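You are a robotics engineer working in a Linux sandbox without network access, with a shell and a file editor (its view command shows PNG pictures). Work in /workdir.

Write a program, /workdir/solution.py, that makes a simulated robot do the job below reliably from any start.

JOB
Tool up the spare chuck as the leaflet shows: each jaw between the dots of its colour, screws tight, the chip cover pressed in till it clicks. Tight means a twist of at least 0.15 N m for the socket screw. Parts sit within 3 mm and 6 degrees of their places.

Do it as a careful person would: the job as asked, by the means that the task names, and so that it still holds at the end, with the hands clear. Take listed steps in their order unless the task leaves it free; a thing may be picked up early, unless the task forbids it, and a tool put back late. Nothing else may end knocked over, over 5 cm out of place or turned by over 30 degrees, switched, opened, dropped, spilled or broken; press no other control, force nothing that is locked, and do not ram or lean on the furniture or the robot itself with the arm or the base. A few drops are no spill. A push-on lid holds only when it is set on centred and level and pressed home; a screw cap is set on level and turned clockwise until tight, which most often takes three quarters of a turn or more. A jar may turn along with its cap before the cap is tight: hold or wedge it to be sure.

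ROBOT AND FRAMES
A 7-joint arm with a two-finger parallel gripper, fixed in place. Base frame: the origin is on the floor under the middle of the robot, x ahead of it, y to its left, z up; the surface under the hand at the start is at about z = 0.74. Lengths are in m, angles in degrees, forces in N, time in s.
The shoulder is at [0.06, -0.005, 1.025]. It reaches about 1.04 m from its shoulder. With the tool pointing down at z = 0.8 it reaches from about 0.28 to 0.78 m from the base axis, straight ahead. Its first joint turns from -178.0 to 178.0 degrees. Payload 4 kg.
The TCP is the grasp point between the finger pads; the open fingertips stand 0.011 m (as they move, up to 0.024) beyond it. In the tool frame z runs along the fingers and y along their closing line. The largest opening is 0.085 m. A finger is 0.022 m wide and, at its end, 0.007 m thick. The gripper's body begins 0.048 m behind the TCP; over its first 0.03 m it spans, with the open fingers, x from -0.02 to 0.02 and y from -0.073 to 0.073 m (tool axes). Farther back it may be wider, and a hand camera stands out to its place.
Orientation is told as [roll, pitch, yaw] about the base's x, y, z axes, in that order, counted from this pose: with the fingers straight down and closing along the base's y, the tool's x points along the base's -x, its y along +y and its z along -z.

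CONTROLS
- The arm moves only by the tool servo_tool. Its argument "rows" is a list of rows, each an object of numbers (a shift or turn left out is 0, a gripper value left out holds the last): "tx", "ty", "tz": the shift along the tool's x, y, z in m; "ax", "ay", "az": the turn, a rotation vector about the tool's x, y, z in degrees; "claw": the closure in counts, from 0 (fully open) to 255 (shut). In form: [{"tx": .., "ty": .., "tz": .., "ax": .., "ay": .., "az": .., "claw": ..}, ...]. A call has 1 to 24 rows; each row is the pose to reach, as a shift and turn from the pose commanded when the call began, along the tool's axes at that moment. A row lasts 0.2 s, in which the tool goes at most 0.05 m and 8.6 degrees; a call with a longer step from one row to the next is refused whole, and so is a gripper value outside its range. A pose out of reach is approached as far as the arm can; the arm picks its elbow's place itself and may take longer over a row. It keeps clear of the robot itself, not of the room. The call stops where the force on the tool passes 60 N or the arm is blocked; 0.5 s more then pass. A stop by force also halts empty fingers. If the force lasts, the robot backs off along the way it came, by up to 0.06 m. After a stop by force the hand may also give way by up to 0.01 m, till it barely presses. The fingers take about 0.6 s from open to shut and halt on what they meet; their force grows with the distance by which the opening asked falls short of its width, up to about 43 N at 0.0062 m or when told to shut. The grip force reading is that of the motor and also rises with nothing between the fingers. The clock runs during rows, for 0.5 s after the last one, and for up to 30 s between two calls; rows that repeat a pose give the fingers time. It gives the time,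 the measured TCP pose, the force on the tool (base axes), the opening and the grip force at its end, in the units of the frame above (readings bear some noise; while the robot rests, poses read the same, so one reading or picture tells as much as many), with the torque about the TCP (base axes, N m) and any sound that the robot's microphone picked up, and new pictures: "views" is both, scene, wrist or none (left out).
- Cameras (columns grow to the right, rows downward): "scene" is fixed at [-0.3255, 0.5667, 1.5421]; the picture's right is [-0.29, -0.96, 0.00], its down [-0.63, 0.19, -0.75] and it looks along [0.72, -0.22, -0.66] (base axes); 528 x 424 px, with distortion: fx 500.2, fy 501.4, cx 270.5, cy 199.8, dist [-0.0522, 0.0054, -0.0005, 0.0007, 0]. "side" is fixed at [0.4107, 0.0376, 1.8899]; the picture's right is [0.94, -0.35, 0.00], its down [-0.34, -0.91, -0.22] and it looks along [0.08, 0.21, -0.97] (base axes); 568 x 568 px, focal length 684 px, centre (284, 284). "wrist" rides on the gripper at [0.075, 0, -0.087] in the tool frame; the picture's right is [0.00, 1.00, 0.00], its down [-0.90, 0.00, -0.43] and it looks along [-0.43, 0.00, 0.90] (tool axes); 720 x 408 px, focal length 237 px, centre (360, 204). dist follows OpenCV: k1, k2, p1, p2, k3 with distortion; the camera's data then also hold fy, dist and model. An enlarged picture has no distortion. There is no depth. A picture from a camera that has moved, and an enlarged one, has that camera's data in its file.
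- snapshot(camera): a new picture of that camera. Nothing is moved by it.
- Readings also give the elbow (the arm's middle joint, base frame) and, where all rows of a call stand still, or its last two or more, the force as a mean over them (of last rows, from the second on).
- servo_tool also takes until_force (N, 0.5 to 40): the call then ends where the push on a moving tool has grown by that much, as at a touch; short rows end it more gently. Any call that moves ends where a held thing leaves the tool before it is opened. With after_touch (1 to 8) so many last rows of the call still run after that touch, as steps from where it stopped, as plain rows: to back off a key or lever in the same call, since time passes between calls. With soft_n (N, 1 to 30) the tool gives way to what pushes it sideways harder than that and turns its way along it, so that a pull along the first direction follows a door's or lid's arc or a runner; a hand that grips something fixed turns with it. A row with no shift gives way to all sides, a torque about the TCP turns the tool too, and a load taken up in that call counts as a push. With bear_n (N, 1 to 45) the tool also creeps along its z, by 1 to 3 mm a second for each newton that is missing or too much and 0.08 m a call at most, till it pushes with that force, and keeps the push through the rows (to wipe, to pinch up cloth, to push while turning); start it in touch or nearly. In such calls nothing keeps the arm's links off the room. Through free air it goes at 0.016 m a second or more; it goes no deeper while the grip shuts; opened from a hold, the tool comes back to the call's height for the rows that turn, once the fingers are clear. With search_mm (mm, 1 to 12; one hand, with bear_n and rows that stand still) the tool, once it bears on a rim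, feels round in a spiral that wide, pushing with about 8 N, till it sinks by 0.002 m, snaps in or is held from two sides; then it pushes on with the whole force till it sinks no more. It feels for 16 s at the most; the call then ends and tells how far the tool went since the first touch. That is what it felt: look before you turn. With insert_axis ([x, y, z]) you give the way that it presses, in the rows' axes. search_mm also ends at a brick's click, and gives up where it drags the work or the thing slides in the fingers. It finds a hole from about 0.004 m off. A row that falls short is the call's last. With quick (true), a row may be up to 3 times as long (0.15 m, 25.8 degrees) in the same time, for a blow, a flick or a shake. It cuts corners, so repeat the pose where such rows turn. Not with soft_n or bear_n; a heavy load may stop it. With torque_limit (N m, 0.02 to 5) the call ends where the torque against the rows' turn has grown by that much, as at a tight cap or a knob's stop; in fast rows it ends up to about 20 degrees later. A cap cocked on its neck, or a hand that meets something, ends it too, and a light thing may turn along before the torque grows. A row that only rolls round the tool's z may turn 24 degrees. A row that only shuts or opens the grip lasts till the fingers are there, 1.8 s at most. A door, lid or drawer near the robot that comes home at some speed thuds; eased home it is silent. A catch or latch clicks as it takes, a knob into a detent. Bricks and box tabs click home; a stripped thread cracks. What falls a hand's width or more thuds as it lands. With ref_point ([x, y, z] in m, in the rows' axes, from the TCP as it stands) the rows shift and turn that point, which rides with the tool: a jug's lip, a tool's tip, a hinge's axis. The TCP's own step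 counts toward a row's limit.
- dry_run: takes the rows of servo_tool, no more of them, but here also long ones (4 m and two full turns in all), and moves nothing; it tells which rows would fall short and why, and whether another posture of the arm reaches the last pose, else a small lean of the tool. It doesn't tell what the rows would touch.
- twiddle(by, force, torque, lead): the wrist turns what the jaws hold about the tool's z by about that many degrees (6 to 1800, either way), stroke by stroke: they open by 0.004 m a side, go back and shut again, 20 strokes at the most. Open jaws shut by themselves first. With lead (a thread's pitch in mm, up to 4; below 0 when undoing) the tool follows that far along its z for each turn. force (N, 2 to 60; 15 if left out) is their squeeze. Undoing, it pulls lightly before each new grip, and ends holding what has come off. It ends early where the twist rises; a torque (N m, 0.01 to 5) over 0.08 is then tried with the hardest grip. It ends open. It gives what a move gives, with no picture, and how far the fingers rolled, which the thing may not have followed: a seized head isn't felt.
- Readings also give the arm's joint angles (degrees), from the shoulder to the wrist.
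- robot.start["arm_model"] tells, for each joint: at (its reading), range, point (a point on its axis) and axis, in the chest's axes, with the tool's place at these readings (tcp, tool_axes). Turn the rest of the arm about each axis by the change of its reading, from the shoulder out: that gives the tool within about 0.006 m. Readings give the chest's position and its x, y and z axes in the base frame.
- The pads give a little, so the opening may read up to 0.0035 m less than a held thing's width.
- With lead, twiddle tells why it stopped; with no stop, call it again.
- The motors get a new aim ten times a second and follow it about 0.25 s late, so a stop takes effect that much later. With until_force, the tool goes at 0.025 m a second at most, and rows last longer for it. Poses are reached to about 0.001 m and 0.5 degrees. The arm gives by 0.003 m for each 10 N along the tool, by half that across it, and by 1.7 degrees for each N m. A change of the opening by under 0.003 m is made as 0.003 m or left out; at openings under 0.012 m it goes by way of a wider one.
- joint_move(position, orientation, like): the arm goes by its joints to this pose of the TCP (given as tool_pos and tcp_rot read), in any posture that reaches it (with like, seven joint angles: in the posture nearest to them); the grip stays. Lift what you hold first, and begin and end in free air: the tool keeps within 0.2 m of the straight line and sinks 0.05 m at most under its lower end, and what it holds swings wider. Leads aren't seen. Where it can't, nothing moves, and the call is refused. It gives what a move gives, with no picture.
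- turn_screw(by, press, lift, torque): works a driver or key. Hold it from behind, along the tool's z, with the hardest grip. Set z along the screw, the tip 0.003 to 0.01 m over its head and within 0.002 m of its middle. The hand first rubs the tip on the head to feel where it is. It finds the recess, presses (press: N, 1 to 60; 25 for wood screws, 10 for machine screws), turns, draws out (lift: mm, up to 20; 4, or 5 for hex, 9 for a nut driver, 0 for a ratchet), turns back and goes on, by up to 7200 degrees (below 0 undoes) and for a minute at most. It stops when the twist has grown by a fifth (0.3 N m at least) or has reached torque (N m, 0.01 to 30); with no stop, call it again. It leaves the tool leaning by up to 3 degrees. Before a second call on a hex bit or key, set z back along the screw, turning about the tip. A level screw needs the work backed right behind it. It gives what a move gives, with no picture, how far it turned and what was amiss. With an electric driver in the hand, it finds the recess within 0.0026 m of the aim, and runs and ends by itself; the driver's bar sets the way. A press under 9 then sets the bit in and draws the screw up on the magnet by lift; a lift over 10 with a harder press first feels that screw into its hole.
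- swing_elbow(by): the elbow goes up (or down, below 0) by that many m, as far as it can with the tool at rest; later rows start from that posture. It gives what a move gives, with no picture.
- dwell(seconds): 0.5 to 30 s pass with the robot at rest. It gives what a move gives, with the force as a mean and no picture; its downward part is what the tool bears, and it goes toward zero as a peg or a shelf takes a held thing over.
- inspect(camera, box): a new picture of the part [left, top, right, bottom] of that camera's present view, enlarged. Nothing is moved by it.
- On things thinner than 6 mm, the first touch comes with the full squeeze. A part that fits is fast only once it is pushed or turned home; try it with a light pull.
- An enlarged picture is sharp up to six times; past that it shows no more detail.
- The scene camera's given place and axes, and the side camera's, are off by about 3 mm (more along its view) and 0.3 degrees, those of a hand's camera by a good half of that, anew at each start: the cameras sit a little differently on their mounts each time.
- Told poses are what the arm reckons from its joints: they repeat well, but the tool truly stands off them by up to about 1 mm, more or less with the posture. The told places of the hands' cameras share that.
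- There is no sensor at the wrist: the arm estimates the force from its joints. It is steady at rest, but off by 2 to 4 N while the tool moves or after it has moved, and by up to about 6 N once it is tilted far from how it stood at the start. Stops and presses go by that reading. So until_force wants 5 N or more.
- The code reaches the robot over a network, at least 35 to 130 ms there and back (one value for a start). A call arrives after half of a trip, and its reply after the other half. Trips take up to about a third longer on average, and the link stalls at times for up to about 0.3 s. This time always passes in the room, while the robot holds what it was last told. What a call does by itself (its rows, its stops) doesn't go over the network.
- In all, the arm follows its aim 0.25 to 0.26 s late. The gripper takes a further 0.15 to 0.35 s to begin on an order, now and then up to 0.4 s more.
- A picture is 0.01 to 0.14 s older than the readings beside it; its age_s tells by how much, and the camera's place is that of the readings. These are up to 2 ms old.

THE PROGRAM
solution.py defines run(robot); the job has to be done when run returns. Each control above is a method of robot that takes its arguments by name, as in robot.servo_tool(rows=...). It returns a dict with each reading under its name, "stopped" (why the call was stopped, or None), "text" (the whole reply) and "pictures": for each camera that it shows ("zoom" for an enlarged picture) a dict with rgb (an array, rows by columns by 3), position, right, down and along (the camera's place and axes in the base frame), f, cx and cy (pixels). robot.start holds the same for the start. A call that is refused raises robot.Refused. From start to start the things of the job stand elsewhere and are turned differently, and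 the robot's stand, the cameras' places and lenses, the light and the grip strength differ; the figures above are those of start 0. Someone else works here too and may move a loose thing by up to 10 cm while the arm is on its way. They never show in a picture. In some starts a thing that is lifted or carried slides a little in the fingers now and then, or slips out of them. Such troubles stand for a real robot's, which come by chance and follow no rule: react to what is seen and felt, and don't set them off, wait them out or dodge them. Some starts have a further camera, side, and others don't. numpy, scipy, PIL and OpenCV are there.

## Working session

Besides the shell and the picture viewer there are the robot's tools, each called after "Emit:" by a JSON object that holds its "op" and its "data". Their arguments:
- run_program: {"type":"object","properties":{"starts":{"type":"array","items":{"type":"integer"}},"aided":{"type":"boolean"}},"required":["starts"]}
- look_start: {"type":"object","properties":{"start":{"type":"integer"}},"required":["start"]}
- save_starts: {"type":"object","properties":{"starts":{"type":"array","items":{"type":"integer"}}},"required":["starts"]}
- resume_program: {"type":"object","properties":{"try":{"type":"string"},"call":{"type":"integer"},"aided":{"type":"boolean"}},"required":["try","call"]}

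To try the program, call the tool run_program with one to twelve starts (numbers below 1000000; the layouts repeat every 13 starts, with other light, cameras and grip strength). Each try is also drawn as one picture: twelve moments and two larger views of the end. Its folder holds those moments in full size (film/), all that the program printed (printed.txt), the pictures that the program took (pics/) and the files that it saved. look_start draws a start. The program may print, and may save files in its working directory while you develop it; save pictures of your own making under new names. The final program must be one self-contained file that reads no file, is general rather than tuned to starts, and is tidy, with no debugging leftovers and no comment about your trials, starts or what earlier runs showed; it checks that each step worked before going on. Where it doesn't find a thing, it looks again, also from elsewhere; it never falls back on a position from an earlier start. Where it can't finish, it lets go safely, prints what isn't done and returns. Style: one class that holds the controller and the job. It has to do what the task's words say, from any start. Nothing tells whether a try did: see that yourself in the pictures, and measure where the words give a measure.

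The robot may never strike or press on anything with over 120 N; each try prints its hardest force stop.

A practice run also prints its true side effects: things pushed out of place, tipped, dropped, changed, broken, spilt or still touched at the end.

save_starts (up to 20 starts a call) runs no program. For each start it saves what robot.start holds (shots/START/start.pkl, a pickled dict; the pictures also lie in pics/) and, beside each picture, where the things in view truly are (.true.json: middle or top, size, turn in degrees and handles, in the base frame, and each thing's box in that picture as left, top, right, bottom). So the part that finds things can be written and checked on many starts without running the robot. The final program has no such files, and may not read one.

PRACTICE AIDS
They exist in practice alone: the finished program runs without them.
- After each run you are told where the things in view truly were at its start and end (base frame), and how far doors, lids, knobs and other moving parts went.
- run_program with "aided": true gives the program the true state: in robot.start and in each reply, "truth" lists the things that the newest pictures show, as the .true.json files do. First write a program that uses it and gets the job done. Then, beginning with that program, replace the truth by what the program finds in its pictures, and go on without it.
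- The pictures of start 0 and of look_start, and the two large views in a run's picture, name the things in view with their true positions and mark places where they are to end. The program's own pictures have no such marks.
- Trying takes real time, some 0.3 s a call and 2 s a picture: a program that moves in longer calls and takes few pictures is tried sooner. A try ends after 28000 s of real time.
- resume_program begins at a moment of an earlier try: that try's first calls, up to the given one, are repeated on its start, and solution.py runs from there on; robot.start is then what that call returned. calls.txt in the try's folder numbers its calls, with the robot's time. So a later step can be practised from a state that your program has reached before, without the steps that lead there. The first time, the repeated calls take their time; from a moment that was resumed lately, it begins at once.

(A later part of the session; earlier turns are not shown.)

Emit:
{"op": "save_starts", "data": {"starts": [3000,3001,3002,3003,3004,3005,3006,3007,3008,3009,3010,3011,3012,3013,3014,3015,3016,3017,3018,3019]}}

```text
shots/3000: start.pkl, pics/000_scene.true.json, pics/000_wrist.true.json, pics/000_side.true.json
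shots/3001: start.pkl, pics/000_scene.true.json, pics/000_wrist.true.json, pics/000_side.true.json
shots/3002: start.pkl, pics/000_scene.true.json, pics/000_wrist.true.json, pics/000_side.true.json
shots/3003: start.pkl, pics/000_scene.true.json, pics/000_wrist.true.json, pics/000_side.true.json
shots/3004: start.pkl, pics/000_scene.true.json, pics/000_wrist.true.json, pics/000_side.true.json
shots/3005: start.pkl, pics/000_scene.true.json, pics/000_wrist.true.json, pics/000_side.true.json
shots/3006: start.pkl, pics/000_scene.true.json, pics/000_wrist.true.json, pics/000_side.true.json
shots/3007: start.pkl, pics/000_scene.true.json, pics/000_wrist.true.json, pics/000_side.true.json
shots/3008: start.pkl, pics/000_scene.true.json, pics/000_wrist.true.json, pics/000_side.true.json
shots/3009: start.pkl, pics/000_scene.true.json, pics/000_wrist.true.json, pics/000_side.true.json
shots/3010: start.pkl, pics/000_scene.true.json, pics/000_wrist.true.json, pics/000_side.true.json
shots/3011: start.pkl, pics/000_scene.true.json, pics/000_wrist.true.json, pics/000_side.true.json
shots/3012: start.pkl, pics/000_scene.true.json, pics/000_wrist.true.json, pics/000_side.true.json
shots/3013: start.pkl, pics/000_scene.true.json, pics/000_wrist.true.json, pics/000_side.true.json
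shots/3014: start.pkl, pics/000_scene.true.json, pics/000_wrist.true.json, pics/000_side.true.json
shots/3015: start.pkl, pics/000_scene.true.json, pics/000_wrist.true.json, pics/000_side.true.json
shots/3016: start.pkl, pics/000_scene.true.json, pics/000_wrist.true.json, pics/000_side.true.json
shots/3017: start.pkl, pics/000_scene.true.json, pics/000_wrist.true.json, pics/000_side.true.json
shots/3018: start.pkl, pics/000_scene.true.json, pics/000_wrist.true.json, pics/000_side.true.json
shots/3019: start.pkl, pics/000_scene.true.json, pics/000_wrist.true.json, pics/000_side.true.json
```

Emit:
{"op": "save_starts", "data": {"starts": [3020,3021,3022,3023,3024,3025,3026,3027,3028,3029,3030,3031,3032,3033,3034,3035,3036,3037,3038,3039]}}

```text
shots/3020: start.pkl, pics/000_scene.true.json, pics/000_wrist.true.json, pics/000_side.true.json
shots/3021: start.pkl, pics/000_scene.true.json, pics/000_wrist.true.json, pics/000_side.true.json
shots/3022: start.pkl, pics/000_scene.true.json, pics/000_wrist.true.json, pics/000_side.true.json
shots/3023: start.pkl, pics/000_scene.true.json, pics/000_wrist.true.json, pics/000_side.true.json
shots/3024: start.pkl, pics/000_scene.true.json, pics/000_wrist.true.json, pics/000_side.true.json
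shots/3025: start.pkl, pics/000_scene.true.json, pics/000_wrist.true.json, pics/000_side.true.json
shots/3026: start.pkl, pics/000_scene.true.json, pics/000_wrist.true.json, pics/000_side.true.json
shots/3027: start.pkl, pics/000_scene.true.json, pics/000_wrist.true.json, pics/000_side.true.json
shots/3028: start.pkl, pics/000_scene.true.json, pics/000_wrist.true.json, pics/000_side.true.json
shots/3029: start.pkl, pics/000_scene.true.json, pics/000_wrist.true.json, pics/000_side.true.json
shots/3030: start.pkl, pics/000_scene.true.json, pics/000_wrist.true.json, pics/000_side.true.json
shots/3031: start.pkl, pics/000_scene.true.json, pics/000_wrist.true.json, pics/000_side.true.json
shots/3032: start.pkl, pics/000_scene.true.json, pics/000_wrist.true.json, pics/000_side.true.json
shots/3033: start.pkl, pics/000_scene.true.json, pics/000_wrist.true.json, pics/000_side.true.json
shots/3034: start.pkl, pics/000_scene.true.json, pics/000_wrist.true.json, pics/000_side.true.json
shots/3035: start.pkl, pics/000_scene.true.json, pics/000_wrist.true.json, pics/000_side.true.json
shots/3036: start.pkl, pics/000_scene.true.json, pics/000_wrist.true.json, pics/000_side.true.json
shots/3037: start.pkl, pics/000_scene.true.json, pics/000_wrist.true.json, pics/000_side.true.json
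shots/3038: start.pkl, pics/000_scene.true.json, pics/000_wrist.true.json, pics/000_side.true.json
shots/3039: start.pkl, pics/000_scene.true.json, pics/000_wrist.true.json, pics/000_side.true.json
```

Emit:
{"op": "save_starts", "data": {"starts": [3040,3041,3042,3043,3044,3045,3046,3047,3048,3049,3050,3051,3052,3053,3054,3055,3056,3057,3058,3059]}}

```text
shots/3040: start.pkl, pics/000_scene.true.json, pics/000_wrist.true.json, pics/000_side.true.json
shots/3041: start.pkl, pics/000_scene.true.json, pics/000_wrist.true.json, pics/000_side.true.json
shots/3042: start.pkl, pics/000_scene.true.json, pics/000_wrist.true.json, pics/000_side.true.json
shots/3043: start.pkl, pics/000_scene.true.json, pics/000_wrist.true.json, pics/000_side.true.json
shots/3044: start.pkl, pics/000_scene.true.json, pics/000_wrist.true.json, pics/000_side.true.json
shots/3045: start.pkl, pics/000_scene.true.json, pics/000_wrist.true.json, pics/000_side.true.json
shots/3046: start.pkl, pics/000_scene.true.json, pics/000_wrist.true.json, pics/000_side.true.json
shots/3047: start.pkl, pics/000_scene.true.json, pics/000_wrist.true.json, pics/000_side.true.json
shots/3048: start.pkl, pics/000_scene.true.json, pics/000_wrist.true.json, pics/000_side.true.json
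shots/3049: start.pkl, pics/000_scene.true.json, pics/000_wrist.true.json, pics/000_side.true.json
shots/3050: start.pkl, pics/000_scene.true.json, pics/000_wrist.true.json, pics/000_side.true.json
shots/3051: start.pkl, pics/000_scene.true.json, pics/000_wrist.true.json, pics/000_side.true.json
shots/3052: start.pkl, pics/000_scene.true.json, pics/000_wrist.true.json, pics/000_side.true.json
shots/3053: start.pkl, pics/000_scene.true.json, pics/000_wrist.true.json, pics/000_side.true.json
shots/3054: start.pkl, pics/000_scene.true.json, pics/000_wrist.true.json, pics/000_side.true.json
shots/3055: start.pkl, pics/000_scene.true.json, pics/000_wrist.true.json, pics/000_side.true.json
shots/3056: start.pkl, pics/000_scene.true.json, pics/000_wrist.true.json, pics/000_side.true.json
shots/3057: start.pkl, pics/000_scene.true.json, pics/000_wrist.true.json, pics/000_side.true.json
shots/3058: start.pkl, pics/000_scene.true.json, pics/000_wrist.true.json, pics/000_side.true.json
shots/3059: start.pkl, pics/000_scene.true.json, pics/000_wrist.true.json, pics/000_side.true.json
```

Emit:
{"op": "save_starts", "data": {"starts": [3060,3061,3062,3063,3064,3065,3066,3067,3068,3069,3070,3071,3072,3073,3074,3075,3076,3077,3078,3079]}}

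```text
shots/3060: start.pkl, pics/000_scene.true.json, pics/000_wrist.true.json, pics/000_side.true.json
shots/3061: start.pkl, pics/000_scene.true.json, pics/000_wrist.true.json, pics/000_side.true.json
shots/3062: start.pkl, pics/000_scene.true.json, pics/000_wrist.true.json, pics/000_side.true.json
shots/3063: start.pkl, pics/000_scene.true.json, pics/000_wrist.true.json, pics/000_side.true.json
shots/3064: start.pkl, pics/000_scene.true.json, pics/000_wrist.true.json, pics/000_side.true.json
shots/3065: start.pkl, pics/000_scene.true.json, pics/000_wrist.true.json, pics/000_side.true.json
shots/3066: start.pkl, pics/000_scene.true.json, pics/000_wrist.true.json, pics/000_side.true.json
shots/3067: start.pkl, pics/000_scene.true.json, pics/000_wrist.true.json, pics/000_side.true.json
shots/3068: start.pkl, pics/000_scene.true.json, pics/000_wrist.true.json, pics/000_side.true.json
shots/3069: start.pkl, pics/000_scene.true.json, pics/000_wrist.true.json, pics/000_side.true.json
shots/3070: start.pkl, pics/000_scene.true.json, pics/000_wrist.true.json, pics/000_side.true.json
shots/3071: start.pkl, pics/000_scene.true.json, pics/000_wrist.true.json, pics/000_side.true.json
shots/3072: start.pkl, pics/000_scene.true.json, pics/000_wrist.true.json, pics/000_side.true.json
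shots/3073: start.pkl, pics/000_scene.true.json, pics/000_wrist.true.json, pics/000_side.true.json
shots/3074: start.pkl, pics/000_scene.true.json, pics/000_wrist.true.json, pics/000_side.true.json
shots/3075: start.pkl, pics/000_scene.true.json, pics/000_wrist.true.json, pics/000_side.true.json
shots/3076: start.pkl, pics/000_scene.true.json, pics/000_wrist.true.json, pics/000_side.true.json
shots/3077: start.pkl, pics/000_scene.true.json, pics/000_wrist.true.json, pics/000_side.true.json
shots/3078: start.pkl, pics/000_scene.true.json, pics/000_wrist.true.json, pics/000_side.true.json
shots/3079: start.pkl, pics/000_scene.true.json, pics/000_wrist.true.json, pics/000_side.true.json
```

Emit:
{"op": "save_starts", "data": {"starts": [3080,3081,3082,3083,3084,3085,3086,3087,3088,3089,3090,3091,3092,3093,3094,3095,3096,3097,3098,3099]}}

```text
shots/3080: start.pkl, pics/000_scene.true.json, pics/000_wrist.true.json, pics/000_side.true.json
shots/3081: start.pkl, pics/000_scene.true.json, pics/000_wrist.true.json, pics/000_side.true.json
shots/3082: start.pkl, pics/000_scene.true.json, pics/000_wrist.true.json, pics/000_side.true.json
shots/3083: start.pkl, pics/000_scene.true.json, pics/000_wrist.true.json, pics/000_side.true.json
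shots/3084: start.pkl, pics/000_scene.true.json, pics/000_wrist.true.json, pics/000_side.true.json
shots/3085: start.pkl, pics/000_scene.true.json, pics/000_wrist.true.json, pics/000_side.true.json
shots/3086: start.pkl, pics/000_scene.true.json, pics/000_wrist.true.json, pics/000_side.true.json
shots/3087: start.pkl, pics/000_scene.true.json, pics/000_wrist.true.json, pics/000_side.true.json
shots/3088: start.pkl, pics/000_scene.true.json, pics/000_wrist.true.json, pics/000_side.true.json
shots/3089: start.pkl, pics/000_scene.true.json, pics/000_wrist.true.json, pics/000_side.true.json
shots/3090: start.pkl, pics/000_scene.true.json, pics/000_wrist.true.json, pics/000_side.true.json
shots/3091: start.pkl, pics/000_scene.true.json, pics/000_wrist.true.json, pics/000_side.true.json
shots/3092: start.pkl, pics/000_scene.true.json, pics/000_wrist.true.json, pics/000_side.true.json
shots/3093: start.pkl, pics/000_scene.true.json, pics/000_wrist.true.json, pics/000_side.true.json
shots/3094: start.pkl, pics/000_scene.true.json, pics/000_wrist.true.json, pics/000_side.true.json
shots/3095: start.pkl, pics/000_scene.true.json, pics/000_wrist.true.json, pics/000_side.true.json
shots/3096: start.pkl, pics/000_scene.true.json, pics/000_wrist.true.json, pics/000_side.true.json
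shots/3097: start.pkl, pics/000_scene.true.json, pics/000_wrist.true.json, pics/000_side.true.json
shots/3098: start.pkl, pics/000_scene.true.json, pics/000_wrist.true.json, pics/000_side.true.json
shots/3099: start.pkl, pics/000_scene.true.json, pics/000_wrist.true.json, pics/000_side.true.json
```

Emit:
{"op": "save_starts", "data": {"starts": [3100,3101,3102,3103,3104,3105,3106,3107,3108,3109,3110,3111,3112,3113,3114,3115,3116,3117,3118,3119]}}

```text
shots/3100: start.pkl, pics/000_scene.true.json, pics/000_wrist.true.json, pics/000_side.true.json
shots/3101: start.pkl, pics/000_scene.true.json, pics/000_wrist.true.json, pics/000_side.true.json
shots/3102: start.pkl, pics/000_scene.true.json, pics/000_wrist.true.json, pics/000_side.true.json
shots/3103: start.pkl, pics/000_scene.true.json, pics/000_wrist.true.json, pics/000_side.true.json
shots/3104: start.pkl, pics/000_scene.true.json, pics/000_wrist.true.json, pics/000_side.true.json
shots/3105: start.pkl, pics/000_scene.true.json, pics/000_wrist.true.json, pics/000_side.true.json
shots/3106: start.pkl, pics/000_scene.true.json, pics/000_wrist.true.json, pics/000_side.true.json
shots/3107: start.pkl, pics/000_scene.true.json, pics/000_wrist.true.json, pics/000_side.true.json
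shots/3108: start.pkl, pics/000_scene.true.json, pics/000_wrist.true.json, pics/000_side.true.json
shots/3109: start.pkl, pics/000_scene.true.json, pics/000_wrist.true.json, pics/000_side.true.json
shots/3110: start.pkl, pics/000_scene.true.json, pics/000_wrist.true.json, pics/000_side.true.json
shots/3111: start.pkl, pics/000_scene.true.json, pics/000_wrist.true.json, pics/000_side.true.json
shots/3112: start.pkl, pics/000_scene.true.json, pics/000_wrist.true.json, pics/000_side.true.json
shots/3113: start.pkl, pics/000_scene.true.json, pics/000_wrist.true.json, pics/000_side.true.json
shots/3114: start.pkl, pics/000_scene.true.json, pics/000_wrist.true.json, pics/000_side.true.json
shots/3115: start.pkl, pics/000_scene.true.json, pics/000_wrist.true.json, pics/000_side.true.json
shots/3116: start.pkl, pics/000_scene.true.json, pics/000_wrist.true.json, pics/000_side.true.json
shots/3117: start.pkl, pics/000_scene.true.json, pics/000_wrist.true.json, pics/000_side.true.json
shots/3118: start.pkl, pics/000_scene.true.json, pics/000_wrist.true.json, pics/000_side.true.json
shots/3119: start.pkl, pics/000_scene.true.json, pics/000_wrist.true.json, pics/000_side.true.json
```

```bash
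cd /workdir && ls && wc -l src/*.py && ls shots | wc -l
```

```text
base.py
build.py
c1.py
c2.py
c3.py
c4.py
c5.py
c6.py
c7.py
colstat.py
e1.py
e2.py
e3.py
e4.py
e5.py
ed.py
exp1.py
fails.py
fit0.py
h1.py
h2.py
h3.py
h4.py
hard.pkl
k1.py
k2.py
k3.py
kv.py
ls1.py
meas.py
mont.py
o1.txt
o2.txt
off.py
p1.py
p2.py
pics
runs
seg.sh
sh1.py
sh2.py
sh3.py
shots
sl.py
solution.py
src
src_013
src_017
src_020
src_026
src_028
src_033
src_035
start0
t1.py
t10.py
t11.py
t12.py
t13.py
t14.py
t15.py
t16.py
t17.py
t18.py
t19.py
t2.py
t20.py
t21.py
t22.py
t23.py
t24.py
t25.py
t26.py
t27.py
t28.py
t29.py
t3.py
t30.py
t31.py
t32.py
t33.py
t34.py
t4.py
t5.py
t6.py
t7.py
t8.py
t9.py
tl.py
tq.py
truth.py
tt.py
tw.py
tw2.py
tw3.py
v1.py
v2.py
v3.py
v4.py
v5.py
w1.py
z1.py
zz.py
   204 src/a_geometry.py
   109 src/b_kinds.py
   449 src/c_vision.py
   269 src/d_motion.py
   211 src/e_plan.py
   266 src/f_hands.py
   159 src/g_job.py
   191 src/z_dev.py
  1858 total
182
```

```bash
cd /workdir && cat src/a_geometry.py src/b_kinds.py
```

```text
"""Tools up the spare chuck: chip cover, jaw keys, top jaws, screws and stop posts.

Things are found with the wrist camera, by colour and by fitting the edges of their shapes.
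Poses are 4 x 4 matrices in metres; shapes are written down in millimetres; angles are degrees.
"""
from itertools import permutations, product
from types import SimpleNamespace as Record

import cv2
import numpy as np
from numpy.linalg import inv, norm
from scipy.spatial import ConvexHull
from scipy.spatial.transform import Rotation

MM = 0.001
BENCH = 0.74
UP = np.array([0.0, 0.0, 1.0])


# ---------------------------------------------------------------- poses

def pose(at=(0, 0, 0), roll=0, pitch=0, yaw=0):
    matrix = np.eye(4)
    matrix[:3, :3] = Rotation.from_euler("xyz", (roll, pitch, yaw), degrees=True).as_matrix()
    matrix[:3, 3] = at
    return matrix


def twisted(shift, turn):
    """The pose of a shift and a rotation vector."""
    matrix = np.eye(4)
    matrix[:3, :3] = Rotation.from_rotvec(turn, degrees=True).as_matrix()
    matrix[:3, 3] = shift
    return matrix


def turn_of(matrix):
    return Rotation.from_matrix(matrix[:3, :3]).as_rotvec(degrees=True)


def shifted(matrix, shift):
    moved = matrix.copy()
    moved[:3, 3] += shift
    return moved


def apply(matrix, points):
    return np.asarray(points) @ matrix[:3, :3].T + matrix[:3, 3]


def heading(vector):
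    return np.degrees(np.arctan2(vector[1], vector[0]))


def along(angle):
    return np.array([np.cos(np.radians(angle)), np.sin(np.radians(angle)), 0.0])


def wrapped(angle):
    return (angle + 180) % 360 - 180


def lean(matrix):
    """The angle between a frame's z axis and the vertical."""
    return np.degrees(np.arccos(min(1.0, abs(matrix[2, 2]))))


# ---------------------------------------------------------------- shapes

def circle(radius, x=0, y=0, sides=24):
    angles = np.arange(sides) * 2 * np.pi / sides
    return np.c_[np.cos(angles), np.sin(angles)] * radius / np.cos(np.pi / sides) ** 0.7 + (x, y)


def oblong(x0, x1, half):
    return np.array([(x0, -half), (x1, -half), (x1, half), (x0, half)], float)


def ring(outline, z):
    return np.c_[outline, np.full(len(outline), z)]


def prism(outline, z0, z1, chamfer=0):
    """The corners of an upright prism over a convex, anticlockwise outline."""
    sides = np.roll(outline, -1, 0) - outline
    after = sides[:, ::-1] * (-1, 1) / norm(sides, axis=1)[:, None]
    before = np.roll(after, 1, 0)
    inner = outline + chamfer * (before + after) / (1 + (before * after).sum(1))[:, None]
    return np.vstack([ring(inner, z0), ring(outline, z0 + chamfer),
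                      ring(outline, z1 - chamfer), ring(inner, z1)])


def shape(solids, marks=(), spacing=2.0):
    """A union of convex solids with flat marks on upward faces: its planes and points along its edges."""
    hulls = [ConvexHull(solid * MM) for solid in solids]
    planes = [np.unique(hull.equations.round(7), axis=0) for hull in hulls]
    edges = [(a * MM, b * MM, UP, UP, -1) for mark in marks for a, b in zip(mark, np.roll(mark, 1, 0))]
    for index, hull in enumerate(hulls):
        for face, (corners, neighbours) in enumerate(zip(hull.simplices, hull.neighbors)):
            for opposite, other in enumerate(neighbours):
                left, right = hull.equations[[face, other], :3]
                if other > face and left @ right < 0.9999:
                    edges.append((*hull.points[np.delete(corners, opposite)], left, right, index))
    rows = []
    for a, b, left, right, index in edges:
        length = norm(b - a)
        count = max(1, round(length / (spacing * MM)))
        if length > 0.7 * MM and (length > 1.5 * MM or left @ right < 0.9 or index < 0):
            rows += [np.r_[a + (b - a) * (k + 0.5) / count, (b - a) / length, left, right, index]
                     for k in range(count)]
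    rows = np.array(rows)
    for index, faces in enumerate(planes):
        height = rows[:, :3] @ faces[:, :3].T + faces[:, 3]
        buried = (height.max(1) < 1e-5) & ((height > -1e-5).sum(1) < 2)
        rows = rows[~(buried & (rows[:, 12] >= 0) & (rows[:, 12] != index))]
    corners = [hull.points[hull.vertices] for hull in hulls]
    every = np.vstack(corners)
    centre = (every.min(0) + every.max(0)) / 2
    return Record(points=rows[:, :3], tangents=rows[:, 3:6], left=rows[:, 6:9], right=rows[:, 9:12],
                  crease=((rows[:, 6:9] * rows[:, 9:12]).sum(1) < 0.9) | (rows[:, 12] < 0),
                  planes=planes, corners=corners, every=every, middle=centre,
                  radius=norm(every - centre, axis=1).max())


def distance(form, points):
    """How far points (in the shape's frame) lie outside a shape; below zero inside it."""
    return np.min([(points @ faces[:, :3].T + faces[:, 3]).max(1) for faces in form.planes], axis=0)


def free_way(form, eyes, points, margin=0.0):
    """The share of each line from eye to point that lies before the shape, grown by the margin (in its frame)."""
    share = np.ones(len(points))
    for faces in form.planes:
        start = eyes @ faces[:, :3].T + faces[:, 3] - margin
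        rate = (points - eyes) @ faces[:, :3].T
        rate[np.abs(rate) < 1e-12] = 1e-12
        when = -start / rate
        enter, leave = np.where(rate < 0, when, 0).max(1), np.where(rate >= 0, when, 1).min(1)
        share = np.where(enter < np.minimum(leave, share), enter, share)
    return share


def upper_side(form, at):
    """Points spread over what is seen of a placed shape from straight above, short of its rim."""
    corners = apply(at, form.every)
    (x0, y0, low), (x1, y1, high) = corners.min(0), corners.max(0) + (0, 0, MM)
    tops = np.array(list(product(np.linspace(x0, x1, 18), np.linspace(y0, y1, 18), [high])))
    fall = (low - high) * UP
    share = free_way(form, apply(inv(at), tops), apply(inv(at), tops + fall), -0.8 * MM)
    return (tops + share[:, None] * fall)[share < 1] + 0.8 * MM * UP


def resting(form, roll=0, pitch=0):
    """The pose of a shape that rests, so turned, on the plane z = 0 with its middle over the origin."""
    turned = pose(roll=roll, pitch=pitch)
    x, y, _ = apply(turned, form.middle)
    return shifted(turned, (-x, -y, -apply(turned, form.every)[:, 2].min()))


def middle(part):
    return apply(part.at, part.form.middle)


def clash(part, other):
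    """Whether two supposed parts stand in each other's way, so that only one can be real."""
    apart = norm(middle(part) - middle(other))
    if apart < 0.012 + 0.014 * (part.form is KEY and other.form is POST):
        return True
    return apart < 0.07 and distance(other.form, apply(inv(other.at) @ part.at, part.form.points)).min() < -2 * MM


def chuck_shape():
    solids = [prism(circle(100, sides=48), -70, -58), prism(circle(79.5, sides=48), -60, 0, 1)]
    marks = [ring(circle(18.9), 0)]
    for angle in (0, 120, 240):
        station = pose(yaw=angle)
        solids.append(apply(station, prism(oblong(24, 81.8, 15), -8, 10)))
        marks += [apply(station, mark) for mark in (
            ring(oblong(32.9, 47.1, 11), 10), ring(circle(4.7, 66, 0, 12), 10),
            ring(circle(6.5, 64, 25, 16), 0), ring(circle(6.5, 64, -25, 16), 0),
            ring(circle(5.7, *60 * along(60)[:2], 16), 0))]
    return shape(solids, marks, spacing=4)


def jaw_shape():
    def outline(back):
        return np.array([(-40, -5), (-35, -15), (back, -15), (back, 15), (-35, 15), (-40, 5)])
    return shape([prism(outline(14), 0, 18, 0.7), prism(outline(-16), 0, 36, 0.7)], [ring(circle(5.1, sides=16), 18)])


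HOLDER_HOLES = [(x, y) for x in (-52, 0, 52) for y in (-30, 30)]
CHUCK = chuck_shape()
HOLDER = shape([prism(oblong(-75, 75, 52), 0, 20)], [ring(circle(5.3, x, y, 10), 20) for x, y in HOLDER_HOLES], 5)
HEX_KEY = shape([prism(oblong(-45, 45, 40), 0, 40), prism(circle(3.5, sides=6), 40, 102),
                 apply(pose((0, 0, 111), pitch=90), prism(circle(9, sides=12), -38, 38))], spacing=4)
LEAFLET = shape([np.array([(x, y, z) for x in (-210, 210) for y, z in ((0, 0), (134, 265), (193, 0))], float)],
                spacing=10)
COVER = shape([prism(circle(18, sides=32), 0, 8), prism(circle(21, sides=32), 7.2, 10.5, 0.8),
               prism(circle(8), 8, 30, 1.4)])
KEY = shape([prism(oblong(-6, 6, 10), 0, 16, 0.95)], spacing=1.5)
JAW = jaw_shape()
SCREW = shape([prism(circle(3.7, sides=16), 0, 27, 1.2), prism(circle(6.5), 25, 33, 0.4)],
              [ring(circle(3.6, sides=12), 33)])
POST = shape([prism(circle(5), 0, 14, 0.8), prism(circle(8), 12, 51, 1)])

# A kind of part: its shape and colour; the turns (roll, pitch) in which it can rest, the usual one first, and
# how many of them are steady; the turns that leave it the same; its seat at a station of the chuck; how far it
# slides in and how much of that it may drop (mm); and its grips. A grip is the axis pinched (None: any across z),
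# the width, two corners of the face that the pads meet, and how far the fingertips may pass its nearest point (mm).
ANY_YAW = [(0, 0, yaw) for yaw in range(0, 360, 15)]
JAW_TRAITS = dict(
    form=JAW, rests=((0, 0), (90, 0), (-90, 0), (0, 90), (180, 0), (180, 31), (0, -90)), steady=6,
    same=[(0, 0, 0)], seat=pose((0.066, 0, 0.01)), stroke=9, drop=0,
    grips=((1, 30, (-28, 0, 2), (-16, 0, 36), (25, 18, 12)), (0, 24, (-28, -5, 19), (-28, 5, 36), (14, 10)),
           (0, 54, (-13, -5, 0), (-13, 5, 18), (13, 9)), (1, 30, (-20, 0, 0), (12, 0, 18), (15, 10)),
           (2, 18, (-14, -15, 9), (10, 15, 9), (16, 10))))
KINDS = {
    "chip cover": Record(
        form=COVER, colour="dark", rests=((0, 0), (180, 0), (0, 125)), steady=3,
        same=ANY_YAW, seat=pose((0, 0, -0.008)), stroke=8, drop=0,
        grips=((None, 16, (0, 0, 16), (0, 0, 29), (13, 9)), (None, 42, (0, 0, 7.5), (0, 0, 10), (10, 7)))),
    "jaw key": Record(
        form=KEY, colour="grey", rests=((0, 0), (90, 0), (0, 90)), steady=3,
        same=list(product((0, 180), (0,), (0, 180))), seat=pose((0.04, 0, 0.003)), stroke=7, drop=0,
        grips=((1, 20, (-5, 0, 1), (5, 0, 15), (6.5, 5, 9)), (0, 12, (0, -9, 1), (0, 9, 15), (6.5, 5, 9)),
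               (2, 16, (-5, -9, 8), (5, 9, 8), (8, 6)))),
    "red jaw": Record(colour="red", **JAW_TRAITS),
    "blue jaw": Record(colour="blue", **JAW_TRAITS),
    "yellow jaw": Record(colour="yellow", **JAW_TRAITS),
    "screw": Record(
        form=SCREW, colour="dark", rests=((0, 83), (180, 0), (0, 0)), steady=1,
        same=ANY_YAW, seat=pose((0.066, 0, 0.0095)), stroke=18.5, drop=9,
        grips=((None, 14, (0, 0, 23), (0, 0, 30), (7, 5)), (2, 33, (-2, -2, 16.5), (2, 2, 16.5), (8, 6)),
               (None, 7.4, (0, 0, 2), (0, 0, 12), (12, 8)))),
    "stop post": Record(
        form=POST, colour="yellow", rests=((0, 0), (0, 90), (180, 0)), steady=3,
        same=ANY_YAW, seat=pose((0.03, 0.052, -0.012)), stroke=12, drop=3,
        grips=((None, 16, (0, 0, 26), (0, 0, 50), (22, 16, 11)), (2, 51, (-3, -3, 25.5), (3, 3, 25.5), (9, 7)),
               (None, 16, (0, 0, 13), (0, 0, 30), (14, 9)))),
}
TILTS = (0, 7, -7, 14, -14, 22, -22, 32, -32, 42, -42, 52, -52, 62, -62)
EASY = 155  # a grasp that costs more is taken only if there is no easy detour
MOST_PAIRS = 150_000  # so many pairs of a grasp and a place are weighed at the most
TIGHT = 0.15  # N m
THREAD = 0.0065  # how far a screw runs down
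SWING, HEAD_ROOM = 26, 0.019  # a stroke on a screw goes this far to each side, and back at this opening
# The tries at a screw: the fingertips' height over the jaw (mm), the angle by which the readings are staggered,
# and by how much the twist must pass TIGHT.
TWIST_TRIES = ((3.6, 0, 0.05), (3.8, 7, 0.03), (4.2, 4, 0.01), (4.0, 0, 0), (3.2, 7, 0), (3.7, 3, 0), (4.5, 7, 0))


# ---------------------------------------------------------------- the hand

FULL_OPENING = 0.0851
PAD = 0.011  # half the width of a finger
TOOL_DOWN = pose(pitch=180)
CAMERA_MOUNT = pose((0.075, 0, -0.087), pitch=-25.5) @ pose(yaw=90)
CAMERA_FOCAL, CAMERA_SIZE = 237.0, np.array([720, 408])


def fingertip(opening):
    """How far the fingertips stand beyond the TCP at this opening."""
    return 0.011 + 0.93 * (np.sqrt(0.057 ** 2 - (opening / 2 - 0.005) ** 2) - 0.043)


def claw(opening):
    return int(np.clip(round(255 * (1 - opening / FULL_OPENING)), 0, 255))


def hand_boxes(opening, tip=None):
    """The hand as boxes (low corner, high corner) in the tool frame; the first six are the fingers."""
    y, z = opening / 2 / MM, (tip or fingertip(opening)) / MM
    finger = [((-11, y, z - 38), (11, y + 7, z)), ((-11, y + 7, z - 45), (11, y + 14, z - 7)),
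              ((-19, y, z - 60), (19, y + 33, z - 37))]
    mirrored = [((lo[0], -hi[1], lo[2]), (hi[0], -lo[1], hi[2])) for lo, hi in finger]
    body = [((-20, -73, -110), (20, 73, z - 60)), ((-54, -42, -127), (40, 42, -78)),
            ((0, -46, -175), (98, 46, -80)), ((-48, -48, -380), (48, 48, -120))]
    return np.array(finger + mirrored + body) * MM


def box_corners(boxes):
    picks = np.indices((2, 2, 2)).reshape(3, -1).T
    return boxes[:, picks, np.arange(3)]


def finger_shape(opening):
    """The fingers, as far as needed to tell what they hide."""
    boxes = hand_boxes(opening)[:6]
    planes = [np.vstack([np.c_[-np.eye(3), lo], np.c_[np.eye(3), -hi]]) for lo, hi in boxes]
    return Record(planes=planes, corners=list(box_corners(boxes)), middle=np.zeros(3), radius=0.1)


class ChuckSetter:
    """Drives the arm and does the job. A step that goes wrong raises RuntimeError and is tried again."""

    def __init__(self, robot):
        self.robot = robot
        self.reply = self.tool = self.commanded = None
        self.heard = ""  # the sounds so far
        self.read(robot.start)
        model = robot.start["arm_model"]
        shoulder, elbow, wrist = np.array(model["point"])[[1, 3, 5]]
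        self.shoulder = shoulder @ np.array(robot.start["chest axes"]) + robot.start["chest position"]
        self.links = norm(elbow - shoulder), norm(wrist - elbow), norm(model["tcp"] - wrist)
        self.mount = CAMERA_MOUNT
        self.wood = None  # the bench's tone in the pictures
        self.bench = BENCH
        self.chuck = self.stations = None
        self.fixtures, self.spots, self.steps, self.loose = [], [], [], []
        self.bare_views = []  # pictures of the chuck with nothing on it
        self.held = None
        self.missing = {}  # for a kind of part, the point where one was last
        self.failed = []  # tool poses from which a pick did not work
```

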